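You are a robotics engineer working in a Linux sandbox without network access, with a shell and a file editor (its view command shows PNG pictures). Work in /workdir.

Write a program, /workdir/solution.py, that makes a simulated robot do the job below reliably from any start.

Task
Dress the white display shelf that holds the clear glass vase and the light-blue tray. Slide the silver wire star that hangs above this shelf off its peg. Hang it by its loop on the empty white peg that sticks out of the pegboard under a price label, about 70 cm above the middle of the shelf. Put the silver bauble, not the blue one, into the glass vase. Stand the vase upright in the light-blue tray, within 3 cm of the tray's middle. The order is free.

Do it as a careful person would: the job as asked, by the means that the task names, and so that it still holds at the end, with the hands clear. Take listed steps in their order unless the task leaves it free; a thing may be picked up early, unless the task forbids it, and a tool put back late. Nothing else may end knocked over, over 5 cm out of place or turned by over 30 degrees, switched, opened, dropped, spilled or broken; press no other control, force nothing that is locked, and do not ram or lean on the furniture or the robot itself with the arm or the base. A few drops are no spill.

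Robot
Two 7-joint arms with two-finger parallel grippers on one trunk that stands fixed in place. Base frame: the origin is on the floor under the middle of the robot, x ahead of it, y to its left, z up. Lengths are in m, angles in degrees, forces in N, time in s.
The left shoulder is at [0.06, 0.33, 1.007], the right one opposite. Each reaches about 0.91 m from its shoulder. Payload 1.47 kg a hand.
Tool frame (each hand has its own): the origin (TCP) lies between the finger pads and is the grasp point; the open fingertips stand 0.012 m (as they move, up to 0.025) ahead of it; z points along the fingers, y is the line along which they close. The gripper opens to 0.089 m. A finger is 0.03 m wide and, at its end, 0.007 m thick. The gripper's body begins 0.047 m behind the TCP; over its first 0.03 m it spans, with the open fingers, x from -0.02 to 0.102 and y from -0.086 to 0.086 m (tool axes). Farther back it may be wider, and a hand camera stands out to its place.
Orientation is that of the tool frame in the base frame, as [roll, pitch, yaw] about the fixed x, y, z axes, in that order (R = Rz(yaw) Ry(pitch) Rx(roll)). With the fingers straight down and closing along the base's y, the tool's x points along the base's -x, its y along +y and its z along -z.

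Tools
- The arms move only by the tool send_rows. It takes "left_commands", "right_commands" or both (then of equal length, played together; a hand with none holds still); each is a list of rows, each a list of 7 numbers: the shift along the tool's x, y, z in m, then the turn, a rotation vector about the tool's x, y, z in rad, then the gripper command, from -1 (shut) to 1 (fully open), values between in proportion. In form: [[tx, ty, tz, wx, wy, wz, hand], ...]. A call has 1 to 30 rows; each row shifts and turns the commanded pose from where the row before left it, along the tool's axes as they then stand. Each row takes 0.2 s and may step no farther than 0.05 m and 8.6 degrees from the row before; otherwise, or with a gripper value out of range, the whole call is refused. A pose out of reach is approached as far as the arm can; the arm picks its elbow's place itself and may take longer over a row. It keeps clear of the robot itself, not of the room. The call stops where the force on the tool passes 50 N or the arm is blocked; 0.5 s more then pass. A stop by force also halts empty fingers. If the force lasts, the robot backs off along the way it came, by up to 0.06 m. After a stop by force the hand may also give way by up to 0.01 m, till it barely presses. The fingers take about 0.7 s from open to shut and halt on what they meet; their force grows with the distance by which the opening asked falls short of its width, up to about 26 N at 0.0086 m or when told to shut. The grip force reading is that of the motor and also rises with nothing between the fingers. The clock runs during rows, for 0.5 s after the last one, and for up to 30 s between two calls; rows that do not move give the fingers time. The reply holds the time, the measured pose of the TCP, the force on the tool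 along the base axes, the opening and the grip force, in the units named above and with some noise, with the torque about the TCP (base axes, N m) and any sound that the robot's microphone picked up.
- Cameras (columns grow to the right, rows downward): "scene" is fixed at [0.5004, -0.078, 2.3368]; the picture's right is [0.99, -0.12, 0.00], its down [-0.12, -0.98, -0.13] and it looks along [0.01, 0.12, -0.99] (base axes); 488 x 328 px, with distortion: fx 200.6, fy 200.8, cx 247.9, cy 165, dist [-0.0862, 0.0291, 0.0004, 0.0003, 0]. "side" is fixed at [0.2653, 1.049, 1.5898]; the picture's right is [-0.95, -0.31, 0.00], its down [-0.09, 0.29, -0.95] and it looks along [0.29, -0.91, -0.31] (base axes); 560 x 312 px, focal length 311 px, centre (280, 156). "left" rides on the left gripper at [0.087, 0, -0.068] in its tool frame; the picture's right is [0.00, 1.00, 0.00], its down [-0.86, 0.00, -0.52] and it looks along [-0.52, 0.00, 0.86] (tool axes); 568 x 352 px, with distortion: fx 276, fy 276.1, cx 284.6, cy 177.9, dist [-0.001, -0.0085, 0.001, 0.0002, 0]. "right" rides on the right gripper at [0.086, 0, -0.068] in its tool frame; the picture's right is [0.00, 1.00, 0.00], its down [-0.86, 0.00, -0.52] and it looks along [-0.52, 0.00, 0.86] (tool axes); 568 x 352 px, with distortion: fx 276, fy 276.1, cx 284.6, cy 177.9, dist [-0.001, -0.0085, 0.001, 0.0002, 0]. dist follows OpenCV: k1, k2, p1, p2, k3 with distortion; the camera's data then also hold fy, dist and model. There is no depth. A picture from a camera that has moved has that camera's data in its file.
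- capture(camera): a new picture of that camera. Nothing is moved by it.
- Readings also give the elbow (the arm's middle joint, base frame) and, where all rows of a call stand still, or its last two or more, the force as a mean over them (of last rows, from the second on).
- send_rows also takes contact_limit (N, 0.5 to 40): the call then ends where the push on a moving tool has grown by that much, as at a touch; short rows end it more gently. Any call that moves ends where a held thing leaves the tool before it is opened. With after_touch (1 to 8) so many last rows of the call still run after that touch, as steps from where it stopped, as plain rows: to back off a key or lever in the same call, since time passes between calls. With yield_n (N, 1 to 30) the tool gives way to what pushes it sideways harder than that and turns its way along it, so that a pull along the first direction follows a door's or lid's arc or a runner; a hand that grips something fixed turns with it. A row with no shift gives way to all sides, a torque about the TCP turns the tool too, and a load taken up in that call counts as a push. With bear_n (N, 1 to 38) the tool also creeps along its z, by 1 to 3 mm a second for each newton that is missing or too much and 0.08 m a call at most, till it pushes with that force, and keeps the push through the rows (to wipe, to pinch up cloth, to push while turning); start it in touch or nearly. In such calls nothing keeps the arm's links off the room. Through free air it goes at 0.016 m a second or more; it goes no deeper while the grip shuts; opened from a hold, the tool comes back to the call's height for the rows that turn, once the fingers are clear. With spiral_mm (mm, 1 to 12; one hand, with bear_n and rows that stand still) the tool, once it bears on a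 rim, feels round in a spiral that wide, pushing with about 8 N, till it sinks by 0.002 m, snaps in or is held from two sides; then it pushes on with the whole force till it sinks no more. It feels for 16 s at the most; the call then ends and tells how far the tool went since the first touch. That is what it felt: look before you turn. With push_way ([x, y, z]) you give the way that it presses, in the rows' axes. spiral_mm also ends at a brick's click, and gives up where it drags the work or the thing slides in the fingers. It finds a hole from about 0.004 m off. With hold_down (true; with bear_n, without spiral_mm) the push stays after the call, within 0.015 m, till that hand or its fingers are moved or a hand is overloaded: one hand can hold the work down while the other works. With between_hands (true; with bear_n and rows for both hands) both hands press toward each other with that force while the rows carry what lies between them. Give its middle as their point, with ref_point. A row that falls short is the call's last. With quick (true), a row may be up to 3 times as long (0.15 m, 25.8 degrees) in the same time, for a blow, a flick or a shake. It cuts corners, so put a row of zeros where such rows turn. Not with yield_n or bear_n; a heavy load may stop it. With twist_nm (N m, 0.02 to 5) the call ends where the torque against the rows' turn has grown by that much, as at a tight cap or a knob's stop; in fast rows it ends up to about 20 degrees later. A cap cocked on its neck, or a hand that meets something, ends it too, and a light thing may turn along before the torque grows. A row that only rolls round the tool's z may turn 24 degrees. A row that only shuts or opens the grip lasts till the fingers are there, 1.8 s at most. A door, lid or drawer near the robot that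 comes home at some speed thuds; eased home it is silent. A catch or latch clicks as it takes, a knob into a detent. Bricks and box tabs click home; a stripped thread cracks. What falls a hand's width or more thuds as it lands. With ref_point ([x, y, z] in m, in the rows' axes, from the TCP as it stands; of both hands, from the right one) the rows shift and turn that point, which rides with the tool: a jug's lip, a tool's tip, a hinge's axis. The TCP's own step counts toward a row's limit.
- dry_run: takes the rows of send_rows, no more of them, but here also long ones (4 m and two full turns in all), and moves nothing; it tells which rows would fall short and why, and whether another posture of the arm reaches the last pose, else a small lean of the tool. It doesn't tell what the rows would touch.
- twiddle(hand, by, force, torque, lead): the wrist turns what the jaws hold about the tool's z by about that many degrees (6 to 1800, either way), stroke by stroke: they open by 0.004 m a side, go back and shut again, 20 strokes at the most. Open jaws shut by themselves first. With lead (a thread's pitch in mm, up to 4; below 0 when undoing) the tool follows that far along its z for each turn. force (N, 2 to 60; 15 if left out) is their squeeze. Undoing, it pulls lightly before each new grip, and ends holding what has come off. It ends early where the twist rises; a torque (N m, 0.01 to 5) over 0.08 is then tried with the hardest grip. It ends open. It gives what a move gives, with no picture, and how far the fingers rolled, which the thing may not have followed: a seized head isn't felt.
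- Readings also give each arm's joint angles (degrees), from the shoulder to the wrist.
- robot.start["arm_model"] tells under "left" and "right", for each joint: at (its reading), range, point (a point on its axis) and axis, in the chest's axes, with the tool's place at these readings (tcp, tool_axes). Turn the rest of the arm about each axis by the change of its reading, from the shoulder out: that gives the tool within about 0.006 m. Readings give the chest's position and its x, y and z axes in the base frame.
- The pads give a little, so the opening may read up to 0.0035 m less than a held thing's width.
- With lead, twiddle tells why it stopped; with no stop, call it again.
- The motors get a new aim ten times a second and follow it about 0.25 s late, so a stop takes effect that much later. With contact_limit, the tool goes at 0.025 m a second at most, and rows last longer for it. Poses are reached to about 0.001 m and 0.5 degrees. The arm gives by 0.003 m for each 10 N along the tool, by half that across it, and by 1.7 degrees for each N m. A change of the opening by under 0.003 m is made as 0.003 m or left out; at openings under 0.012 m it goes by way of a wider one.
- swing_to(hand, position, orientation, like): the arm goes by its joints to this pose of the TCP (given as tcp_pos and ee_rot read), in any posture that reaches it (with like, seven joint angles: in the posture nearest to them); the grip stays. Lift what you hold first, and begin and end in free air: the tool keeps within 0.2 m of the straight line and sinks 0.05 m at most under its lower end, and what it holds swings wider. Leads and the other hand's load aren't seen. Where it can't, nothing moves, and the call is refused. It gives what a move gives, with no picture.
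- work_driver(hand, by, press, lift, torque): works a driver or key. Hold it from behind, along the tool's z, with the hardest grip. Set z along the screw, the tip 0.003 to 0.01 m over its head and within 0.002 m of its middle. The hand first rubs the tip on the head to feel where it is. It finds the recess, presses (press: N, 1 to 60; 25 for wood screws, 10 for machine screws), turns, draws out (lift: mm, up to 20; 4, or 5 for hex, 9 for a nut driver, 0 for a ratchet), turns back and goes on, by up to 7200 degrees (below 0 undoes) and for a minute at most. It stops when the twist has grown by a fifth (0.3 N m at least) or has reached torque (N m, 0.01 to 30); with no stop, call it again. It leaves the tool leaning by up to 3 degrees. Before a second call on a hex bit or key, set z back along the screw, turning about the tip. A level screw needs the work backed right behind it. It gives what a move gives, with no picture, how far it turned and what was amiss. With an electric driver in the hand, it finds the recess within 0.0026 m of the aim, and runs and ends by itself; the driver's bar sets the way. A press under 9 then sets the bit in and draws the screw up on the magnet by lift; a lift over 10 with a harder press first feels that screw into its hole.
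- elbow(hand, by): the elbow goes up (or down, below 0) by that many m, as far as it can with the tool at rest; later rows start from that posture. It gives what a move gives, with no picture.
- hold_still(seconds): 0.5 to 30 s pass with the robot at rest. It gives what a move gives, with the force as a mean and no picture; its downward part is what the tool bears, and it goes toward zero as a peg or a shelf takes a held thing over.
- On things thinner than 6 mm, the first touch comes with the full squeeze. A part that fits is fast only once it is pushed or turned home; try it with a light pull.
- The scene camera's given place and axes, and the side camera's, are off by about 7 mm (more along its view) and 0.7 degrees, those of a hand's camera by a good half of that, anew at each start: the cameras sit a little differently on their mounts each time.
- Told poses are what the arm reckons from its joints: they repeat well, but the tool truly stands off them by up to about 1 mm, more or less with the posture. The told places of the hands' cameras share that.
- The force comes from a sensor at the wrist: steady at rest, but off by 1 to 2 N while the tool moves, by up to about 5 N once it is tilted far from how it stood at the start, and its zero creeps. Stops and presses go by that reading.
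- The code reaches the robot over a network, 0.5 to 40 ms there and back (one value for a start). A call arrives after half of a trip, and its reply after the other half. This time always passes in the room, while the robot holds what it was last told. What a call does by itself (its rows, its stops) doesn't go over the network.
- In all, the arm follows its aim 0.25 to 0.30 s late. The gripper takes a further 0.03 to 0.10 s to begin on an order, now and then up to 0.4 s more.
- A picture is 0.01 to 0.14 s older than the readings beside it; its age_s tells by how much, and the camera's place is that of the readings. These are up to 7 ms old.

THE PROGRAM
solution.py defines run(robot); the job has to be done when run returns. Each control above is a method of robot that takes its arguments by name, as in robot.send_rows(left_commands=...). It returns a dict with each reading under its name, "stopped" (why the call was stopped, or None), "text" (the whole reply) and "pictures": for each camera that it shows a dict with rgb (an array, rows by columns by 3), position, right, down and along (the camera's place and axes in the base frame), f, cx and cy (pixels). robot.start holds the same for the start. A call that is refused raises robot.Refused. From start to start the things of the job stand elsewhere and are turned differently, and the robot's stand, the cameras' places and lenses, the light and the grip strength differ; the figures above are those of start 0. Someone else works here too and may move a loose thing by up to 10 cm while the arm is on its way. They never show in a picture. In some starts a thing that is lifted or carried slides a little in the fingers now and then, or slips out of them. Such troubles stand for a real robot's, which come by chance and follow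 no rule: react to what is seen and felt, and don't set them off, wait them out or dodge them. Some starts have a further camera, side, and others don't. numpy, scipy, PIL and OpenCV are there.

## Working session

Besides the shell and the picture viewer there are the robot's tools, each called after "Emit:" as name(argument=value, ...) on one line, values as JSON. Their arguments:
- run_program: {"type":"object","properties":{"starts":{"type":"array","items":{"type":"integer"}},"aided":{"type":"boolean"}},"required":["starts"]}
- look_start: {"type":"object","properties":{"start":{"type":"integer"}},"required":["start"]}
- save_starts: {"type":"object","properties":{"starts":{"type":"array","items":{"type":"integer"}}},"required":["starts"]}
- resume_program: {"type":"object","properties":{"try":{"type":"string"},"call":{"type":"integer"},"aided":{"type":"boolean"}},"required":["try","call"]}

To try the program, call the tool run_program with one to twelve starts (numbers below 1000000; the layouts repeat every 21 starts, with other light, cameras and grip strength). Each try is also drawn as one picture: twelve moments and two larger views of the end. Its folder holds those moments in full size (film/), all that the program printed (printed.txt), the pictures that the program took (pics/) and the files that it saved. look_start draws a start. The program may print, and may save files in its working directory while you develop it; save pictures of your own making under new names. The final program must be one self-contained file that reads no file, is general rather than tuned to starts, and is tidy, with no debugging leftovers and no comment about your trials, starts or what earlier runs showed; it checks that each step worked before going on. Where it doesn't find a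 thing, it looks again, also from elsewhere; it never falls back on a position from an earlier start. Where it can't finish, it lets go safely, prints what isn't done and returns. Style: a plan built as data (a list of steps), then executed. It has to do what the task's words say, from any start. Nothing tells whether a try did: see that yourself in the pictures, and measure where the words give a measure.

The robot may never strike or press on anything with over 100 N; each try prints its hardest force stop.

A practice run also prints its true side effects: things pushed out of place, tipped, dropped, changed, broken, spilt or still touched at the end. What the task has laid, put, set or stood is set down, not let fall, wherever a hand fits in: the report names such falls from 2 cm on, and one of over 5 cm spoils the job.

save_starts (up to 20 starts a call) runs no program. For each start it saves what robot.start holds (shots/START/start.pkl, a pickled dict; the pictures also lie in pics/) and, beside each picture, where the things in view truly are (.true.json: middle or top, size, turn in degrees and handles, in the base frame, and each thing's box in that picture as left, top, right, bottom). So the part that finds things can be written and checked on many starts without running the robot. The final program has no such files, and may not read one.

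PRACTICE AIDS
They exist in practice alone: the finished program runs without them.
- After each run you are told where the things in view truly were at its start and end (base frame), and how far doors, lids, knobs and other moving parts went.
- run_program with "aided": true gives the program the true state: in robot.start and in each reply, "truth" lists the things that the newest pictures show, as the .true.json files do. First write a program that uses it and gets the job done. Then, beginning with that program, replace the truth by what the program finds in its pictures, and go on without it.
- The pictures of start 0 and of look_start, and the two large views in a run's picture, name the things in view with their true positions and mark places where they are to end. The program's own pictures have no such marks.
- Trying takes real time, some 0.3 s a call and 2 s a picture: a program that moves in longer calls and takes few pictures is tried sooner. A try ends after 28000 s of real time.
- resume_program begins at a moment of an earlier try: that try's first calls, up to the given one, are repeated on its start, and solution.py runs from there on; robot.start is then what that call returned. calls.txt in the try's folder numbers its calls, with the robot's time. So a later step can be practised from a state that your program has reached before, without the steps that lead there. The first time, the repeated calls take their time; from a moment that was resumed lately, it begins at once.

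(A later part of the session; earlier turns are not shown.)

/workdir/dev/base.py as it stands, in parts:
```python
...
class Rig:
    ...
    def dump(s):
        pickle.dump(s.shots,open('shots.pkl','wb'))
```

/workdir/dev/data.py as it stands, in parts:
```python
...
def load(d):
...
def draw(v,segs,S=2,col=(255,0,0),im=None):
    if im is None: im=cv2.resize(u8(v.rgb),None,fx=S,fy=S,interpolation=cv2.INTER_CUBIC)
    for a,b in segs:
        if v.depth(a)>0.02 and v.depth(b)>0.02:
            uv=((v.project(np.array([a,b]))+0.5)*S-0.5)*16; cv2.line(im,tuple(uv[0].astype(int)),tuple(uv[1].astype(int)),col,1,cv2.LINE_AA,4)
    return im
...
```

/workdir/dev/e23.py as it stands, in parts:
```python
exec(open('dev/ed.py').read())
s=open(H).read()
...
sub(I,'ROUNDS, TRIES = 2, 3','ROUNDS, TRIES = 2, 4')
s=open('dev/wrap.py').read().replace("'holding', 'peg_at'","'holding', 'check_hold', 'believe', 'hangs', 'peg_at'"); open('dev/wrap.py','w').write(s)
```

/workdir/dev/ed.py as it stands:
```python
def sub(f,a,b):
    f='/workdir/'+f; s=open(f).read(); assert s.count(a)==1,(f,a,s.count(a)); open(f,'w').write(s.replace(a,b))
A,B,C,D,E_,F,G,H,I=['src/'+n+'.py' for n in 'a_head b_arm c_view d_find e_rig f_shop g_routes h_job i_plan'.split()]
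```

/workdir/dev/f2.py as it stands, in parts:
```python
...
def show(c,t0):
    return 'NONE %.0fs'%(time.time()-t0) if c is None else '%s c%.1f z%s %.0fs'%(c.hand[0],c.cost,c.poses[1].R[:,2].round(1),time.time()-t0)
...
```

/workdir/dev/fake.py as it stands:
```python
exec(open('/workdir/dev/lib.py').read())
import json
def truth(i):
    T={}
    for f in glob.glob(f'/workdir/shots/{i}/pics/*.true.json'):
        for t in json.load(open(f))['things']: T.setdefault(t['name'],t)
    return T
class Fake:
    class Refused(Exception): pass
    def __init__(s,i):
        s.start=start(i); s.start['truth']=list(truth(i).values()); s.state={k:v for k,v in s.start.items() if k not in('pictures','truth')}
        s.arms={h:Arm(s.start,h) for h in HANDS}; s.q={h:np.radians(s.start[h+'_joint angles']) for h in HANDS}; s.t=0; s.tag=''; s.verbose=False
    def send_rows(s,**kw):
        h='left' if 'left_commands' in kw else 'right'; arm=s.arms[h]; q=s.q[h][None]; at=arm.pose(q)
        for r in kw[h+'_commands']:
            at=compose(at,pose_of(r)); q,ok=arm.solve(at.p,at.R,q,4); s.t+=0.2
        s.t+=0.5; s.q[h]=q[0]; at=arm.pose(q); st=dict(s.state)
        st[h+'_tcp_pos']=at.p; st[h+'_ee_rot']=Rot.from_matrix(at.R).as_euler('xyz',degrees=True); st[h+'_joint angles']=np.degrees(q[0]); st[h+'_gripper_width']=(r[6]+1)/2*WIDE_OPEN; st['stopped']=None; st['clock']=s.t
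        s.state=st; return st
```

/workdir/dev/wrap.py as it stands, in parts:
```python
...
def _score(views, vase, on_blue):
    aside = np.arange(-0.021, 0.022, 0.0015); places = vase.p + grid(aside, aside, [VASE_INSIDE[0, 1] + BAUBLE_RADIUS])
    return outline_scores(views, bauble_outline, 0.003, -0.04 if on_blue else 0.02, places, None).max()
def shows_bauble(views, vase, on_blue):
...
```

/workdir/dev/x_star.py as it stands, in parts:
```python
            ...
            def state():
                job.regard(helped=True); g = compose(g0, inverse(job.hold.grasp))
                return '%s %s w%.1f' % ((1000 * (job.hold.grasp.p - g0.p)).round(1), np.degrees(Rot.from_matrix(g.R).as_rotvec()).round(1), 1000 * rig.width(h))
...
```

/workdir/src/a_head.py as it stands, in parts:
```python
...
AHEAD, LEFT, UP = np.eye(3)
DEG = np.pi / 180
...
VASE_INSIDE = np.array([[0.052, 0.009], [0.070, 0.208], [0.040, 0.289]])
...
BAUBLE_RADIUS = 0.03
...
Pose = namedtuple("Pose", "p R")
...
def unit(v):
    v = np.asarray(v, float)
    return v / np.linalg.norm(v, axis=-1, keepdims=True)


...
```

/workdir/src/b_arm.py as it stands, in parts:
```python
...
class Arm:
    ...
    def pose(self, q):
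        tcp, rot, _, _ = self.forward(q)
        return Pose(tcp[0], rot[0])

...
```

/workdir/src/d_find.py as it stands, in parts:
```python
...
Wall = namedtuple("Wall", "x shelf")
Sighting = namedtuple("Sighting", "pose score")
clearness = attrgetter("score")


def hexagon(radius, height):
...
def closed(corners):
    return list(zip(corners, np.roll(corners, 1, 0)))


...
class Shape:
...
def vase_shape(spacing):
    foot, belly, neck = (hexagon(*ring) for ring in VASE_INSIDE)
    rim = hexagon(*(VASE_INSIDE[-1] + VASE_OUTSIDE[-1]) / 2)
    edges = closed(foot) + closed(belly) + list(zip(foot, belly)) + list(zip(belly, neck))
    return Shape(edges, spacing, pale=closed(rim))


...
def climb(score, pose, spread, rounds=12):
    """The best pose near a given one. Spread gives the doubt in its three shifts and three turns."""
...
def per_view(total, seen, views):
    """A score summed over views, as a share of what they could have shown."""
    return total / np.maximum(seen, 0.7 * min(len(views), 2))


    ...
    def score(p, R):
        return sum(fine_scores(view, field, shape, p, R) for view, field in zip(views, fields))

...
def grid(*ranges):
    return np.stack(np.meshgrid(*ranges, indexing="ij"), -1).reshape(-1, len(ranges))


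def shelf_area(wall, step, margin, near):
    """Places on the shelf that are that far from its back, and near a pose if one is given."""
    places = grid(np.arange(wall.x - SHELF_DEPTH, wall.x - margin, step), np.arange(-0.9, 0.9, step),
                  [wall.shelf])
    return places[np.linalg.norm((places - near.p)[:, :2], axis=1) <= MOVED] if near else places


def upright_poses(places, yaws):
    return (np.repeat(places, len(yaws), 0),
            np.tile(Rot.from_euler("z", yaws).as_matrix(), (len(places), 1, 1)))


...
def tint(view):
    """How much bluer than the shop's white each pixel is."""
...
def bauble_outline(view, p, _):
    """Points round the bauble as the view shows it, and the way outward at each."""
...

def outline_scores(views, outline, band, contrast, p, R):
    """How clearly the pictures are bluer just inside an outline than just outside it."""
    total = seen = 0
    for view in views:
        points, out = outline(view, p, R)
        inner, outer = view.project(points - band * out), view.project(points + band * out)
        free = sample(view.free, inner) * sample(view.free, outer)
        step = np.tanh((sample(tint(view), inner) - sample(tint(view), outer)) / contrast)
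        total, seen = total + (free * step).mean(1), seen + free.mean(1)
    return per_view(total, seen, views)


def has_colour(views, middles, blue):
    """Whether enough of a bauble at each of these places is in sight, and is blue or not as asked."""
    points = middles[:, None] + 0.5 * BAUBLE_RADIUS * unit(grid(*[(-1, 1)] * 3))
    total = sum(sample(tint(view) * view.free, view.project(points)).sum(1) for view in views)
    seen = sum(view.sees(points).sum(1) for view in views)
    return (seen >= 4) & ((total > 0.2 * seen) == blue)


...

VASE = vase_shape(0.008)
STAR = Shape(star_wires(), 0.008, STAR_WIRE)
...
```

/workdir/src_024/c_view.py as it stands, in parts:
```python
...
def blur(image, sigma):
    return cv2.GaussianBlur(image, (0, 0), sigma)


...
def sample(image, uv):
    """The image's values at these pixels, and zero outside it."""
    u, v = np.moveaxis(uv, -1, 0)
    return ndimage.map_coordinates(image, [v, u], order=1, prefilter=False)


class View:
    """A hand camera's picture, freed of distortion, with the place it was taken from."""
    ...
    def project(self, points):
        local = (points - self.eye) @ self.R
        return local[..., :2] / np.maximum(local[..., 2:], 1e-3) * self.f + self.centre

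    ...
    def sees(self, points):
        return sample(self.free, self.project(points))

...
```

View /workdir/v/show.png

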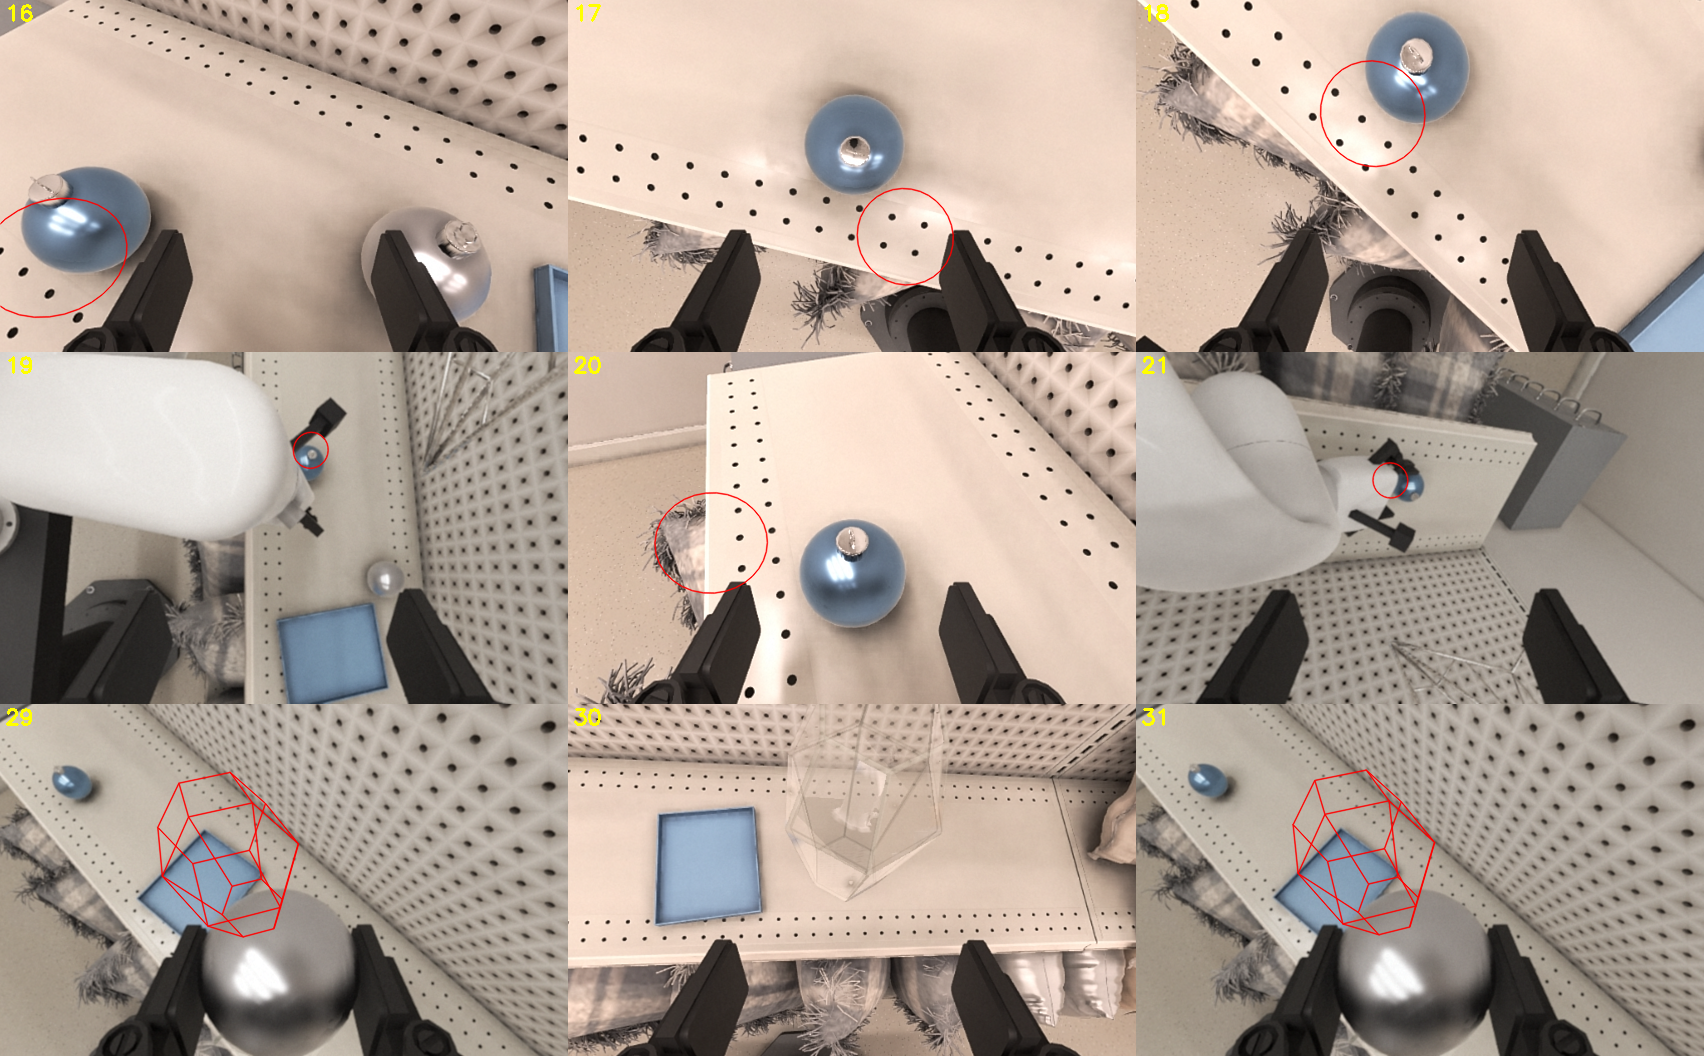

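```bash
cd /workdir && cat src/c_view.py | sed -n 1,75p; ls runs | cut -d_ -f1 | uniq -c | tr '\n' ' '; nproc; free -g | head -2
```

```text
# ---------------------------------------------------------------- pictures and camera calibration


def blur(image, sigma):
    return cv2.GaussianBlur(image, (0, 0), sigma)


def disc(size):
    return cv2.getStructuringElement(cv2.MORPH_ELLIPSE, (size, size))


def pose_of(numbers):
    """The pose given by a shift and a rotation vector."""
    return Pose(np.array(numbers[:3]), Rot.from_rotvec(numbers[3:6]).as_matrix())


def sample(image, uv):
    """The image's values at these pixels, and zero outside it."""
    u, v = np.moveaxis(uv, -1, 0)
    return ndimage.map_coordinates(image, [v, u], order=1, prefilter=False)


class View:
    """A hand camera's picture, freed of distortion, with the place it was taken from."""

    def __init__(self, picture, hand, mount):
        self.hand = hand
        self.f = float(picture["f"])
        self.centre = np.array([picture["cx"], picture["cy"]], float)
        self.K = np.array([[self.f, 0, self.centre[0]], [0, self.f, self.centre[1]], [0, 0, 1]])
        lens = self.K.copy()
        lens[1, 1] = picture.get("fy", self.f)
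        rgb = np.asarray(picture["rgb"], np.float32)
        self.size = rgb.shape[1::-1]
        maps = cv2.initUndistortRectifyMap(lens, np.array(picture.get("dist", [0.0] * 5), float),
                                           None, self.K, self.size, cv2.CV_32FC1)
        self.rgb = cv2.remap(rgb, *maps, cv2.INTER_CUBIC, borderMode=cv2.BORDER_REPLICATE)
        self.gray = self.rgb.mean(2)
        self.level = float(np.percentile(self.gray, 75))
        fingers = cv2.morphologyEx(np.uint8(self.gray < 0.33 * self.level), cv2.MORPH_OPEN, disc(15))
        self.free = np.float32(cv2.dilate(fingers, disc(15)) == 0)
        axes = np.column_stack([picture["right"], picture["down"], picture["along"]])
        self.told = Pose(np.array(picture["position"], float), Rot.from_matrix(axes).as_matrix())
        self.holes = self.find_holes()
        self.maps = {}
        self.set_mount(mount)

    def set_mount(self, mount):
        self.eye, self.R = compose(self.told, pose_of(mount))

    def depth(self, points):
        return (points - self.eye) @ self.R[:, 2]

    def project(self, points):
        local = (points - self.eye) @ self.R
        return local[..., :2] / np.maximum(local[..., 2:], 1e-3) * self.f + self.centre

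    def hide(self, centre, radius):
        """Take no account of what a ball in front of the camera covers."""
        columns, rows = np.meshgrid(*map(np.arange, self.size))
        rays = unit(np.dstack([(columns - self.centre[0]), (rows - self.centre[1]), rows * 0 + self.f]))
        self.free *= np.linalg.norm(np.cross(rays, (centre - self.eye) @ self.R), axis=-1) > radius

    def sees(self, points):
        return sample(self.free, self.project(points))

    def on_plane(self, uv, axis, level):
        """Where the pixels' rays meet the plane on which that coordinate has that level."""
        rays = np.column_stack([(uv - self.centre) / self.f, np.ones(len(uv))]) @ self.R.T
        return self.eye + rays * ((level - self.eye[axis]) / rays[:, axis])[:, None]

    def homography(self, origin, first, second):
        """From steps along two vectors, starting at origin, to pixels."""
        return self.K @ self.R.T @ np.column_stack([first, second, origin - self.eye])

      1 003       1 004       1 005       1 006       1 007       1 008       3 009       3 010       9 011       9 012       1 013       2 014       4 015      12 016      12 017      12 018       1 019       2 020       1 021       1 022      12 023       8 024      10 025       3 026       8 027      10 028 2
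               total        used        free      shared  buff/cache   available
Mem:               3           0           3           0           0           3
```

```bash
cd /workdir && cat > dev/bset.py <<'E'
exec(open('/workdir/dev/data.py').read())
# dataset: views before the bauble is taken, with the last sighting as truth
out=[]
for d in sorted(glob.glob('runs/01[678]_start*')+glob.glob('runs/023_start*')):
    if not os.path.exists(d+'/state.pkl'): continue
    sh=pickle.load(open(d+'/shots.pkl','rb')); st=pickle.load(open(d+'/state.pkl','rb'))
    F=[f for f in st['finds'] if f[0]=='silver bauble']
    if len(F)<2 or F[0][2] is None or F[1][2] is None: continue
    if np.linalg.norm(F[0][2][0]-F[1][2][0])>0.008: print('skip',d); continue
    truth=(F[0][2][0]+F[1][2][0])/2
    ids=list(F[0][1])+list(F[1][1][:1])
    out.append(dict(run=d,truth=truth,wall=st['wall'],views=[(dict((k,v) for k,v in sh[i].items() if k not in('truth','state')),st['mounts'][sh[i]['cam']]) for i in ids]))
pickle.dump(out,open('dev/bset.pkl','wb')); print(len(out))
E
python3 dev/bset.py
cat > dev/btest.py <<'E'
exec(open('/workdir/dev/data.py').read())
S=pickle.load(open('dev/bset.pkl','rb'))
def evaluate(score, S=S):
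    rows=[]
    for s in S:
        wall=Wall(*s['wall']); vs=[View(p,p['cam'],m) for p,m in s['views']]
        for k,views in enumerate([[v] for v in vs]+[vs[:-1]]):
            t=s['truth']; pts,_=bauble_outline(views[0],t[None],None); vis=max(v.sees(bauble_outline(v,t[None],None)[0]).mean() for v in views)
            pos=climb(partial(score,views,0.0025),Pose(t,np.eye(3)),[0.002,0.002,0,0,0,0],3).score
            places=shelf_area(wall,0.006,0.025,None)+BAUBLE_RADIUS*UP; places=places[(np.linalg.norm(places-t,axis=1)>0.03)&(np.linalg.norm(places-t,axis=1)<0.3)]
            rough=score(views,0.006,places,None); rough[~has_colour(views,places,False)]=-np.inf; neg=-1
            for _ in range(6):
                m=places[np.argmax(rough)]; rough[np.linalg.norm(places-m,axis=1)<0.012]=-np.inf
                b=climb(partial(score,views,0.0025),Pose(m,np.eye(3)),[0.003,0.003,0,0,0,0],3)
                if np.linalg.norm(b.pose.p-t)>0.02 and has_colour(views,b.pose.p[None],False)[0]: neg=max(neg,b.score)
            rows.append((k==len(vs)-1,k==len(vs),vis,pos,neg))
    r=np.array(rows,float)
    for name,m in (('scan single',(r[:,0]==0)&(r[:,1]==0)),('reach',r[:,0]==1),('scan all',r[:,1]==1)):
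        q=r[m]; ok=q[:,2]>0.7
        print(name,ok.sum(),'pos',np.percentile(q[ok,3],[0,5,25,50]).round(2),'neg',np.percentile(q[:,4],[50,90,98,100]).round(2),flush=True)
    return r
def old(views,band,p,R): return outline_scores(views,bauble_outline,band,0.03,p,R)
if __name__=='__main__': evaluate(old,S[::2])
E
time python3 dev/btest.py
```

```text
skip runs/018_start60
skip runs/018_start65
46
scan single 72 pos [0.45 0.55 0.65 0.7 ] neg [0.32 0.37 0.44 0.53]
reach 23 pos [0.58 0.62 0.72 0.83] neg [0.33 0.38 0.45 0.51]
scan all 23 pos [0.59 0.6  0.64 0.66] neg [0.23 0.28 0.29 0.29]
real	0m23.802s
user	0m23.110s
sys	0m0.737s
```

```bash
cd /workdir && cat > dev/btest2.py <<'E'
exec(open('/workdir/dev/btest.py').read().split("if __name__")[0])
def logg(view):
    if 'lg' not in view.maps: view.maps['lg']=np.log(np.maximum(blur(view.gray,1.0),10))
    return view.maps['lg']
def mk(kind,c=0.03,g=0.04):
    def score(views,band,p,R):
        total=seen=0
        for view in views:
            points,out=bauble_outline(view,p,R)
            inner,outer=view.project(points-band*out),view.project(points+band*out)
            free=sample(view.free,inner)*sample(view.free,outer)
            ti,to=sample(tint(view),inner),sample(tint(view),outer)
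            step=np.tanh((ti-to)/c); ok=ti<0.2
            dg=np.tanh((sample(logg(view),outer)-sample(logg(view),inner))/g)
            s={'nb':step*ok,'dark':dg*ok,'sum':(step+dg)/2*ok,'abs':(step+np.abs(dg))/2*ok,'min':np.minimum(step,np.abs(dg))*ok,'prod':step*np.abs(dg)*ok}[kind]
            total,seen=total+(free*s).mean(1),seen+free.mean(1)
        return per_view(total,seen,views)
    return score
if __name__=='__main__':
  for k in ('nb','dark','sum','abs','prod'):
    print(k); evaluate(mk(k),S[::2])
E
time python3 dev/btest2.py
```

```text
nb
scan single 72 pos [0.45 0.55 0.65 0.7 ] neg [0.26 0.34 0.43 0.53]
reach 23 pos [0.58 0.62 0.72 0.83] neg [0.28 0.37 0.45 0.51]
scan all 23 pos [0.59 0.6  0.64 0.66] neg [0.2  0.24 0.26 0.27]
dark
scan single 72 pos [0.3  0.34 0.49 0.62] neg [0.65 0.76 0.83 0.95]
reach 23 pos [0.35 0.52 0.61 0.69] neg [0.69 0.78 0.81 0.82]
scan all 23 pos [0.26 0.33 0.42 0.47] neg [0.52 0.58 0.59 0.6 ]
sum
scan single 72 pos [0.32 0.38 0.46 0.49] neg [0.35 0.4  0.44 0.48]
reach 23 pos [0.29 0.42 0.51 0.61] neg [0.36 0.43 0.48 0.49]
scan all 23 pos [0.34 0.35 0.39 0.43] neg [0.27 0.31 0.33 0.33]
abs
scan single 72 pos [0.65 0.7  0.77 0.8 ] neg [0.49 0.55 0.59 0.61]
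reach 23 pos [0.77 0.79 0.82 0.86] neg [0.47 0.57 0.62 0.64]
scan all 23 pos [0.71 0.75 0.76 0.77] neg [0.46 0.5  0.51 0.51]
prod
scan single 72 pos [0.43 0.46 0.58 0.62] neg [0.25 0.29 0.36 0.44]
reach 23 pos [0.56 0.59 0.67 0.74] neg [0.25 0.35 0.44 0.49]
scan all 23 pos [0.49 0.55 0.56 0.59] neg [0.18 0.24 0.24 0.24]
real	2m18.962s
user	2m15.862s
sys	0m1.807s
```

```bash
cd /workdir && cat > dev/btest3.py <<'E'
exec(open('/workdir/dev/btest2.py').read().split("if __name__=='__main__':\n  for k")[0])
def mk2(kind,c=0.03,g=0.05):
    def score(views,band,p,R):
        total=seen=0
        for view in views:
            points,out=bauble_outline(view,p,R)
            uv=[view.project(points+k*band*out) for k in (-1,1,3)]
            free=sample(view.free,uv[0])*sample(view.free,uv[1])
            t=[sample(tint(view),x) for x in uv]; l=[sample(logg(view),x) for x in uv]
            step=np.tanh((t[0]-t[1])/c); ok=t[0]<0.2
            sharp=np.tanh((np.abs(l[0]-l[1])-np.abs(l[1]-l[2]))/g)
            tsharp=np.tanh((t[0]-t[1]-np.abs(t[1]-t[2]))/c)
            s={'a':(step+sharp)/2,'b':tsharp,'c':(tsharp+sharp)/2,'d':(2*step+sharp)/3}[kind]*ok
            total,seen=total+(free*s).mean(1),seen+free.mean(1)
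        return per_view(total,seen,views)
    return score
if __name__=='__main__':
  for k in 'abcd':
    print(k); evaluate(mk2(k),S[::2])
E
time python3 dev/btest3.py
```

```text
a
scan single 72 pos [0.29 0.37 0.61 0.68] neg [0.28 0.34 0.39 0.41]
reach 23 pos [0.45 0.47 0.57 0.65] neg [0.28 0.39 0.5  0.56]
scan all 23 pos [0.54 0.56 0.59 0.62] neg [0.23 0.28 0.3  0.31]
b
scan single 72 pos [0.31 0.44 0.55 0.61] neg [0.11 0.16 0.23 0.25]
reach 23 pos [0.43 0.47 0.63 0.73] neg [0.11 0.26 0.33 0.39]
scan all 23 pos [0.45 0.46 0.54 0.56] neg [0.03 0.09 0.09 0.1 ]
c
scan single 72 pos [0.18 0.3  0.57 0.63] neg [0.19 0.25 0.27 0.3 ]
reach 23 pos [0.39 0.4  0.48 0.59] neg [0.2  0.29 0.44 0.49]
scan all 23 pos [0.46 0.51 0.53 0.59] neg [0.13 0.17 0.19 0.2 ]
d
scan single 72 pos [0.39 0.47 0.63 0.67] neg [0.27 0.31 0.34 0.36]
reach 23 pos [0.47 0.51 0.6  0.66] neg [0.27 0.36 0.46 0.53]
scan all 23 pos [0.55 0.6  0.61 0.65] neg [0.22 0.24 0.26 0.27]
real	2m16.534s
user	2m13.484s
sys	0m2.757s
```

```bash
cd /workdir && cp -r src src_028 && python3 - <<'E'
exec(open('dev/ed.py').read())
s=open(D).read()
a=s.index('def outline_scores('); b=s.index('VASE = vase_shape(0.008)')
new='''def outline_scores(views, outline, edge, band, p, R):
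    """How well an outline fits, as edge judges the tints just inside it, just outside and beyond."""
    total = seen = 0
    for view in views:
        points, out = outline(view, p, R)
        pixels = [view.project(points + k * band * out) for k in (-1, 1, 3)]
        free = sample(view.free, pixels[0]) * sample(view.free, pixels[1])
        fit = edge(*[sample(tint(view), uv) for uv in pixels])
        total, seen = total + (free * fit).mean(1), seen + free.mean(1)
    return per_view(total, seen, views)


def any_edge(contrast, inner, outer, _):
    return np.tanh((inner - outer) / contrast)


def bauble_edge(blue, inner, outer, beyond):
    """A sharp step, which shadows and glows don't have, to a ball of the right colour."""
    coloured = ((inner > BLUE) == blue) & (outer < BLUE)
    return coloured * np.tanh((inner - outer - np.abs(outer - beyond)) / 0.03)


def find_tray(views, wall, near):
    """The middle of the tray's underside."""
    score = partial(outline_scores, views, tray_outline, partial(any_edge, 0.15))
    p, R = upright_poses(shelf_area(wall, 0.012, 0.05, near), np.arange(0, 180, 10) * DEG)
    i = np.argmax(score(0.012, p, R))
    pose = Pose(p[i], R[i])
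    for band in (0.008, 0.003):
        pose, clarity = climb(partial(score, band), pose, [band, band, 0, 0, 0, 10 * band], 5)
    return Sighting(pose, clarity)


def find_bauble(views, wall, near, blue=False):
    """The middle of the silver bauble on the shelf, or of the blue one."""
    score = partial(outline_scores, views, bauble_outline, partial(bauble_edge, blue))
    places = shelf_area(wall, 0.006, 0.025, near) + BAUBLE_RADIUS * UP
    rough, found = score(0.006, places, None), []
    for _ in range(16):
        middle = places[np.argmax(rough)]
        rough[np.linalg.norm(places - middle, axis=1) < 0.012] = -np.inf
        found.append(climb(partial(score, 0.0025), Pose(middle, np.eye(3)), [0.003, 0.003, 0, 0, 0, 0], 4))
    return max(found, key=clearness)


def shows_bauble(views, vase, on_blue):
    """Whether a bauble shows on the vase's floor, against the blue tray or the white shelf."""
    aside = np.arange(-0.021, 0.022, 0.0015)
    places = vase.p + grid(aside, aside, [VASE_INSIDE[0, 1] + BAUBLE_RADIUS])
    contrast, enough = (-0.04, 0.5) if on_blue else (0.02, 0.3)
    edge = partial(any_edge, contrast)
    return outline_scores(views, bauble_outline, edge, 0.003, places, None).max() > enough


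'''
open(D,'w').write(s[:a]+new+s[b:])
sub(D,'clearness = attrgetter("score")\n','clearness = attrgetter("score")\nBLUE = 0.2\n')
sub('dev/wrap.py',"outline_scores(views, bauble_outline, 0.003, -0.04 if on_blue else 0.02, places, None)","outline_scores(views, bauble_outline, partial(any_edge, -0.04 if on_blue else 0.02), 0.003, places, None)")
E
cat > dev/btest4.py <<'E'
exec(open('/workdir/dev/data.py').read())
S=pickle.load(open('dev/bset.pkl','rb'))
rows=[]; _area=shelf_area
for s in S:
    wall=Wall(*s['wall']); vs=[View(p,p['cam'],m) for p,m in s['views']]; t=s['truth']; I3=np.eye(3)
    shelf_area=_area
    a=find_bauble(vs[:-1],wall,None); r=find_bauble(vs[-1:],wall,Pose(t,I3)); b=find_bauble(vs[:-1],wall,None,True)
    def shelf_area(*k):
        p=_area(*k); return p[np.linalg.norm((p-t)[:,:2],axis=1)>0.05]
    na=find_bauble(vs[:-1],wall,None); ns=[find_bauble([v],wall,None) for v in vs]
    def shelf_area(*k):
        p=_area(*k); return p[np.linalg.norm((p-b.pose.p)[:,:2],axis=1)>0.06]
    nb=find_bauble(vs[:-1],wall,None,True)
    far=lambda x: x.score if np.linalg.norm(x.pose.p-t)>0.03 else 0
    rows.append([a.score,1000*np.linalg.norm(a.pose.p-t),r.score,1000*np.linalg.norm(r.pose.p-t),far(na),max(far(x) for x in ns[:-1]),far(ns[-1]),b.score,nb.score])
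    print(s['run'],np.round(rows[-1],2),flush=True)
r=np.array(rows); print(r.min(0).round(2),r.max(0).round(2))
E
time python3 dev/btest4.py 2>&1 | tail -48
```

```text
runs/016_start26 [0.63 0.79 0.81 0.62 0.48 0.67 0.12 0.83 0.17]
runs/016_start27 [0.68 0.4  0.7  0.47 0.54 0.6  0.14 0.73 0.16]
runs/016_start28 [0.6  1.54 0.73 1.36 0.55 0.67 0.44 0.81 0.21]
runs/016_start29 [0.56 0.87 0.83 0.72 0.49 0.67 0.27 0.76 0.25]
runs/016_start30 [  0.74 175.54   0.47   1.15   0.74   1.     0.27   0.48   0.15]
runs/016_start31 [  0.67 228.09   0.55   1.8    0.67   0.87   0.26   0.52   0.23]
runs/016_start32 [  0.83 125.94   0.49 124.38   0.83   1.     0.49   0.48   0.18]
runs/016_start33 [  0.55 164.36   0.69   2.03   0.55   0.61   0.48   0.59   0.21]
runs/016_start34 [0.66 0.83 0.82 0.31 0.51 0.54 0.66 0.78 0.19]
runs/016_start35 [0.62 0.14 0.82 0.8  0.58 0.83 0.27 0.79 0.19]
runs/016_start36 [0.55 0.48 0.82 0.15 0.49 0.6  0.34 0.8  0.21]
runs/016_start37 [  0.62 201.43   0.81   0.79   0.62   0.8    0.4    0.83   0.17]
runs/017_start38 [  0.63 191.67   0.55   0.49   0.63   0.91   0.53   0.5    0.18]
runs/017_start39 [ 0.59 89.13  0.61  0.69  0.59  0.76  0.5   0.73  0.25]
runs/017_start40 [  0.56 170.13   0.69   0.48   0.56   0.65   0.62   0.59   0.17]
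runs/017_start41 [  0.68 176.36   0.76   0.19   0.68   1.     0.57   0.58   0.21]
runs/017_start42 [0.67 1.92 0.68 1.77 0.59 0.74 0.58 0.62 0.23]
runs/017_start45 [  0.59   0.54   0.56 105.9    0.56   0.62   0.56   0.73   0.24]
runs/017_start46 [0.63 1.26 0.59 0.72 0.6  0.79 0.22 0.58 0.2 ]
runs/017_start48 [0.56 0.84 0.92 0.74 0.53 0.62 0.15 0.69 0.14]
runs/017_start49 [  0.66 153.15   0.81   0.95   0.66   0.82   0.57   0.53   0.25]
runs/017_start51 [0.61 1.28 0.8  0.77 0.54 0.63 0.23 0.79 0.19]
runs/017_start52 [  0.59 231.4    0.59   0.69   0.59   0.83   0.27   0.66   0.22]
runs/017_start53 [  0.59 125.14   0.62   0.96   0.59   0.84   0.4    0.47   0.18]
runs/018_start54 [  0.52 158.32   0.81   0.14   0.52   0.68   0.68   0.68   0.22]
runs/018_start55 [0.58 1.36 0.79 1.68 0.55 0.6  0.66 0.86 0.19]
runs/018_start56 [  0.8  359.39   0.8    1.6    0.8    0.96   0.28   0.47   0.24]
runs/018_start57 [  0.61 219.24   0.6    1.07   0.61   0.84   0.3    0.6    0.17]
runs/018_start58 [0.61 0.68 0.85 0.75 0.56 0.77 0.36 0.77 0.19]
runs/018_start59 [  0.62 192.8    0.59   0.53   0.62   0.8    0.49   0.65   0.18]
runs/018_start61 [0.55 0.65 0.71 0.77 0.54 0.69 0.66 0.71 0.16]
runs/018_start62 [  0.51 174.95   0.54   2.19   0.51   0.59   0.18   0.82   0.22]
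runs/018_start63 [0.66 1.99 0.78 0.85 0.54 0.61 0.53 0.81 0.22]
runs/018_start64 [  0.58 164.06   0.79   0.42   0.58   0.79   0.7    0.54   0.22]
runs/023_start66 [  0.62 104.18   0.69   0.52   0.62   0.71   0.48   0.78   0.23]
runs/023_start67 [0.7  1.55 0.87 1.73 0.58 0.75 0.13 0.64 0.23]
runs/023_start68 [0.68 0.35 0.8  0.18 0.58 0.82 0.13 0.74 0.2 ]
runs/023_start69 [  0.58 339.34   0.74   0.77   0.58   0.73   0.23   0.69   0.19]
runs/023_start70 [  0.57 150.27   0.79   0.55   0.57   0.62   0.55   0.72   0.25]
runs/023_start71 [  0.56 278.59   0.75   0.26   0.56   0.8    0.32   0.73   0.27]
runs/023_start72 [  0.69 178.85   0.68   0.89   0.69   1.     0.26   0.51   0.23]
runs/023_start73 [0.63 1.48 0.57 0.73 0.57 0.7  0.23 0.69 0.23]
runs/023_start74 [0.58 1.06 0.81 0.91 0.5  0.54 0.23 0.84 0.25]
runs/023_start76 [0.61 0.57 0.78 1.06 0.52 0.66 0.62 0.58 0.24]
runs/023_start81 [ 0.65 88.27  0.56 86.89  0.65  0.87  0.56  0.68  0.25]
runs/023_start86 [  0.72 140.19   0.74   0.43   0.72   1.     0.59   0.5    0.23]
[0.51 0.14 0.47 0.14 0.48 0.54 0.12 0.47 0.14] [  0.83 359.39   0.92 124.38   0.83   1.     0.7    0.86   0.27]
real	5m18.163s
user	5m9.690s
sys	0m7.294s
```

```bash
cd /workdir && python3 - <<'E'
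exec(open('dev/ed.py').read())
sub(D,'''def bauble_edge(blue, inner, outer, beyond):
    """A sharp step, which shadows and glows don't have, to a ball of the right colour."""
    coloured = ((inner > BLUE) == blue) & (outer < BLUE)
    return coloured * np.tanh((inner - outer - np.abs(outer - beyond)) / 0.03)
''','''def sharp_edge(inner, outer, beyond):
    """A sudden step, which shadows and glows don't have."""
    return np.tanh((inner - outer - np.abs(outer - beyond)) / 0.03)


def has_colour(views, middles, blue):
    """Whether enough of a bauble at each of these places is in sight, and is blue or not as asked."""
    points = middles[:, None] + 0.5 * BAUBLE_RADIUS * unit(grid(*[(-1, 1)] * 3))
    total = sum(sample(tint(view) * view.free, view.project(points)).sum(1) for view in views)
    seen = sum(view.sees(points).sum(1) for view in views)
    return (seen >= 4) & ((total > 0.2 * seen) == blue)
''')
sub(D,'BLUE = 0.2\n','')
sub(D,'partial(bauble_edge, blue))','sharp_edge)')
sub(D,'''    rough, found = score(0.006, places, None), []
''','''    rough, found = np.where(has_colour(views, places, blue), score(0.006, places, None), -np.inf), []
''')
sub(D,'''        found.append(climb(partial(score, 0.0025), Pose(middle, np.eye(3)), [0.003, 0.003, 0, 0, 0, 0], 4))
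    return max(found, key=clearness)
''','''        ball = climb(partial(score, 0.0025), Pose(middle, np.eye(3)), [0.003, 0.003, 0, 0, 0, 0], 4)
        if has_colour(views, ball.pose.p[None], blue)[0]:
            found.append(ball)
    return max(found, key=clearness, default=Sighting(None, 0.0))
''')
sub('dev/btest4.py','x.score if np','x.score if x.pose and np')
E
time python3 dev/btest4.py 2>&1 | tail -48
```

```text
runs/016_start26 [0.63 0.79 0.81 0.62 0.09 0.24 0.05 0.98 0.17]
runs/016_start27 [0.68 0.4  0.7  0.47 0.05 0.16 0.08 0.97 0.1 ]
runs/016_start28 [0.6  1.54 0.73 1.36 0.07 0.31 0.16 1.   0.14]
runs/016_start29 [0.56 0.87 0.83 0.72 0.14 0.33 0.25 0.99 0.23]
runs/016_start30 [0.52 2.09 0.47 1.15 0.12 0.35 0.28 0.96 0.16]
runs/016_start31 [0.59 1.98 0.55 1.8  0.23 0.59 0.26 0.98 0.22]
runs/016_start32 [0.51 1.61 0.43 0.6  0.1  0.15 0.12 0.96 0.13]
runs/016_start33 [0.53 1.51 0.69 2.03 0.09 0.25 0.11 0.96 0.17]
runs/016_start34 [0.66 0.83 0.82 0.32 0.04 0.25 0.1  0.99 0.19]
runs/016_start35 [0.62 0.14 0.82 0.8  0.12 0.16 0.14 0.99 0.16]
runs/016_start36 [0.55 0.48 0.82 0.15 0.05 0.27 0.26 0.98 0.21]
runs/016_start37 [0.58 0.55 0.81 0.79 0.13 0.26 0.1  1.   0.15]
runs/017_start38 [0.47 0.71 0.55 0.49 0.11 0.21 0.24 0.97 0.19]
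runs/017_start39 [0.48 0.88 0.61 0.69 0.11 0.17 0.13 1.   0.23]
runs/017_start40 [0.56 0.58 0.69 0.48 0.14 0.36 0.21 0.99 0.14]
runs/017_start41 [0.59 0.41 0.76 0.2  0.11 0.16 0.11 0.97 0.17]
runs/017_start42 [0.69 1.93 0.71 1.63 0.22 0.3  0.19 0.98 0.18]
runs/017_start45 [0.59 0.54 0.56 1.99 0.11 0.17 0.16 1.   0.17]
runs/017_start46 [0.63 1.26 0.59 0.72 0.12 0.17 0.18 0.98 0.16]
runs/017_start48 [0.56 0.84 0.92 0.74 0.08 0.17 0.04 0.98 0.08]
runs/017_start49 [0.56 0.72 0.81 0.95 0.14 0.26 0.08 0.99 0.2 ]
runs/017_start51 [0.61 1.28 0.8  0.77 0.09 0.33 0.23 0.97 0.13]
runs/017_start52 [0.53 0.8  0.59 0.69 0.2  0.55 0.27 0.98 0.19]
runs/017_start53 [0.59 1.24 0.62 0.96 0.12 0.23 0.18 0.94 0.13]
runs/018_start54 [0.46 0.19 0.81 0.14 0.07 0.2  0.08 0.98 0.21]
runs/018_start55 [0.58 1.37 0.79 1.04 0.06 0.26 0.24 0.97 0.19]
runs/018_start56 [0.66 0.97 0.8  1.6  0.18 0.25 0.11 0.98 0.18]
runs/018_start57 [0.49 1.03 0.6  1.07 0.07 0.18 0.19 0.98 0.13]
runs/018_start58 [0.61 0.68 0.85 0.75 0.09 0.17 0.11 0.99 0.2 ]
runs/018_start59 [0.56 0.78 0.59 0.53 0.08 0.16 0.27 0.98 0.19]
runs/018_start61 [0.55 0.65 0.71 0.77 0.12 0.33 0.12 0.98 0.14]
runs/018_start62 [0.35 0.37 0.54 2.19 0.03 0.18 0.05 0.98 0.19]
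runs/018_start63 [0.67 1.7  0.78 1.47 0.07 0.13 0.39 0.99 0.18]
runs/018_start64 [0.42 0.99 0.79 0.42 0.05 0.18 0.26 0.97 0.15]
runs/023_start66 [0.54 0.67 0.69 0.52 0.08 0.16 0.2  1.   0.21]
runs/023_start67 [0.7  1.56 0.87 1.73 0.11 0.18 0.21 0.98 0.21]
runs/023_start68 [0.68 0.35 0.8  0.18 0.06 0.2  0.13 1.   0.17]
runs/023_start69 [0.45 0.51 0.74 0.77 0.06 0.17 0.09 0.99 0.18]
runs/023_start70 [0.45 1.12 0.79 0.55 0.04 0.23 0.12 1.   0.22]
runs/023_start71 [0.55 0.36 0.78 0.26 0.1  0.54 0.3  0.98 0.24]
runs/023_start72 [0.56 1.08 0.68 0.89 0.08 0.24 0.26 0.97 0.21]
runs/023_start73 [0.63 1.48 0.57 0.73 0.15 0.51 0.23 0.99 0.19]
runs/023_start74 [0.58 1.06 0.81 0.91 0.09 0.16 0.18 0.97 0.2 ]
runs/023_start76 [0.61 0.57 0.78 1.06 0.07 0.24 0.11 0.96 0.19]
runs/023_start81 [0.56 0.19 0.52 0.27 0.11 0.24 0.12 1.   0.17]
runs/023_start86 [0.62 0.87 0.74 0.43 0.06 0.13 0.09 0.96 0.2 ]
[0.35 0.14 0.43 0.14 0.03 0.13 0.04 0.94 0.08] [0.7  2.09 0.92 2.19 0.23 0.59 0.39 1.   0.24]
real	4m23.174s
user	4m16.171s
sys	0m7.661s
```

```bash
cd /workdir && cat > dev/btest5.py <<'E'
exec(open('/workdir/dev/data.py').read())
S=pickle.load(open('dev/bset.pkl','rb')); ims=[]; _area=shelf_area
for s in S:
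    if s['run'].split('start')[1] not in ('31','52','71','73','63','40'): continue
    wall=Wall(*s['wall']); vs=[View(p,p['cam'],m) for p,m in s['views']]; t=s['truth']
    def shelf_area(*k):
        p=_area(*k); return p[np.linalg.norm((p-t)[:,:2],axis=1)>0.05]
    v,x=max([(v,find_bauble([v],wall,None)) for v in vs],key=lambda a:a[1].score*(a[1].pose is not None and np.linalg.norm(a[1].pose.p-t)>0.03))
    im=draw(v,closed(bauble_outline(v,x.pose.p[None],None)[0][0]),1); cv2.putText(im,'%s %.2f'%(s['run'][-7:],x.score),(5,20),0,0.7,(255,0,0),2); ims.append(im)
cv2.imwrite('v/show.png',np.vstack([np.hstack(ims[k:k+3]) for k in (0,3)])[...,::-1])
E
python3 dev/btest5.py
```

```text
(no output)
```

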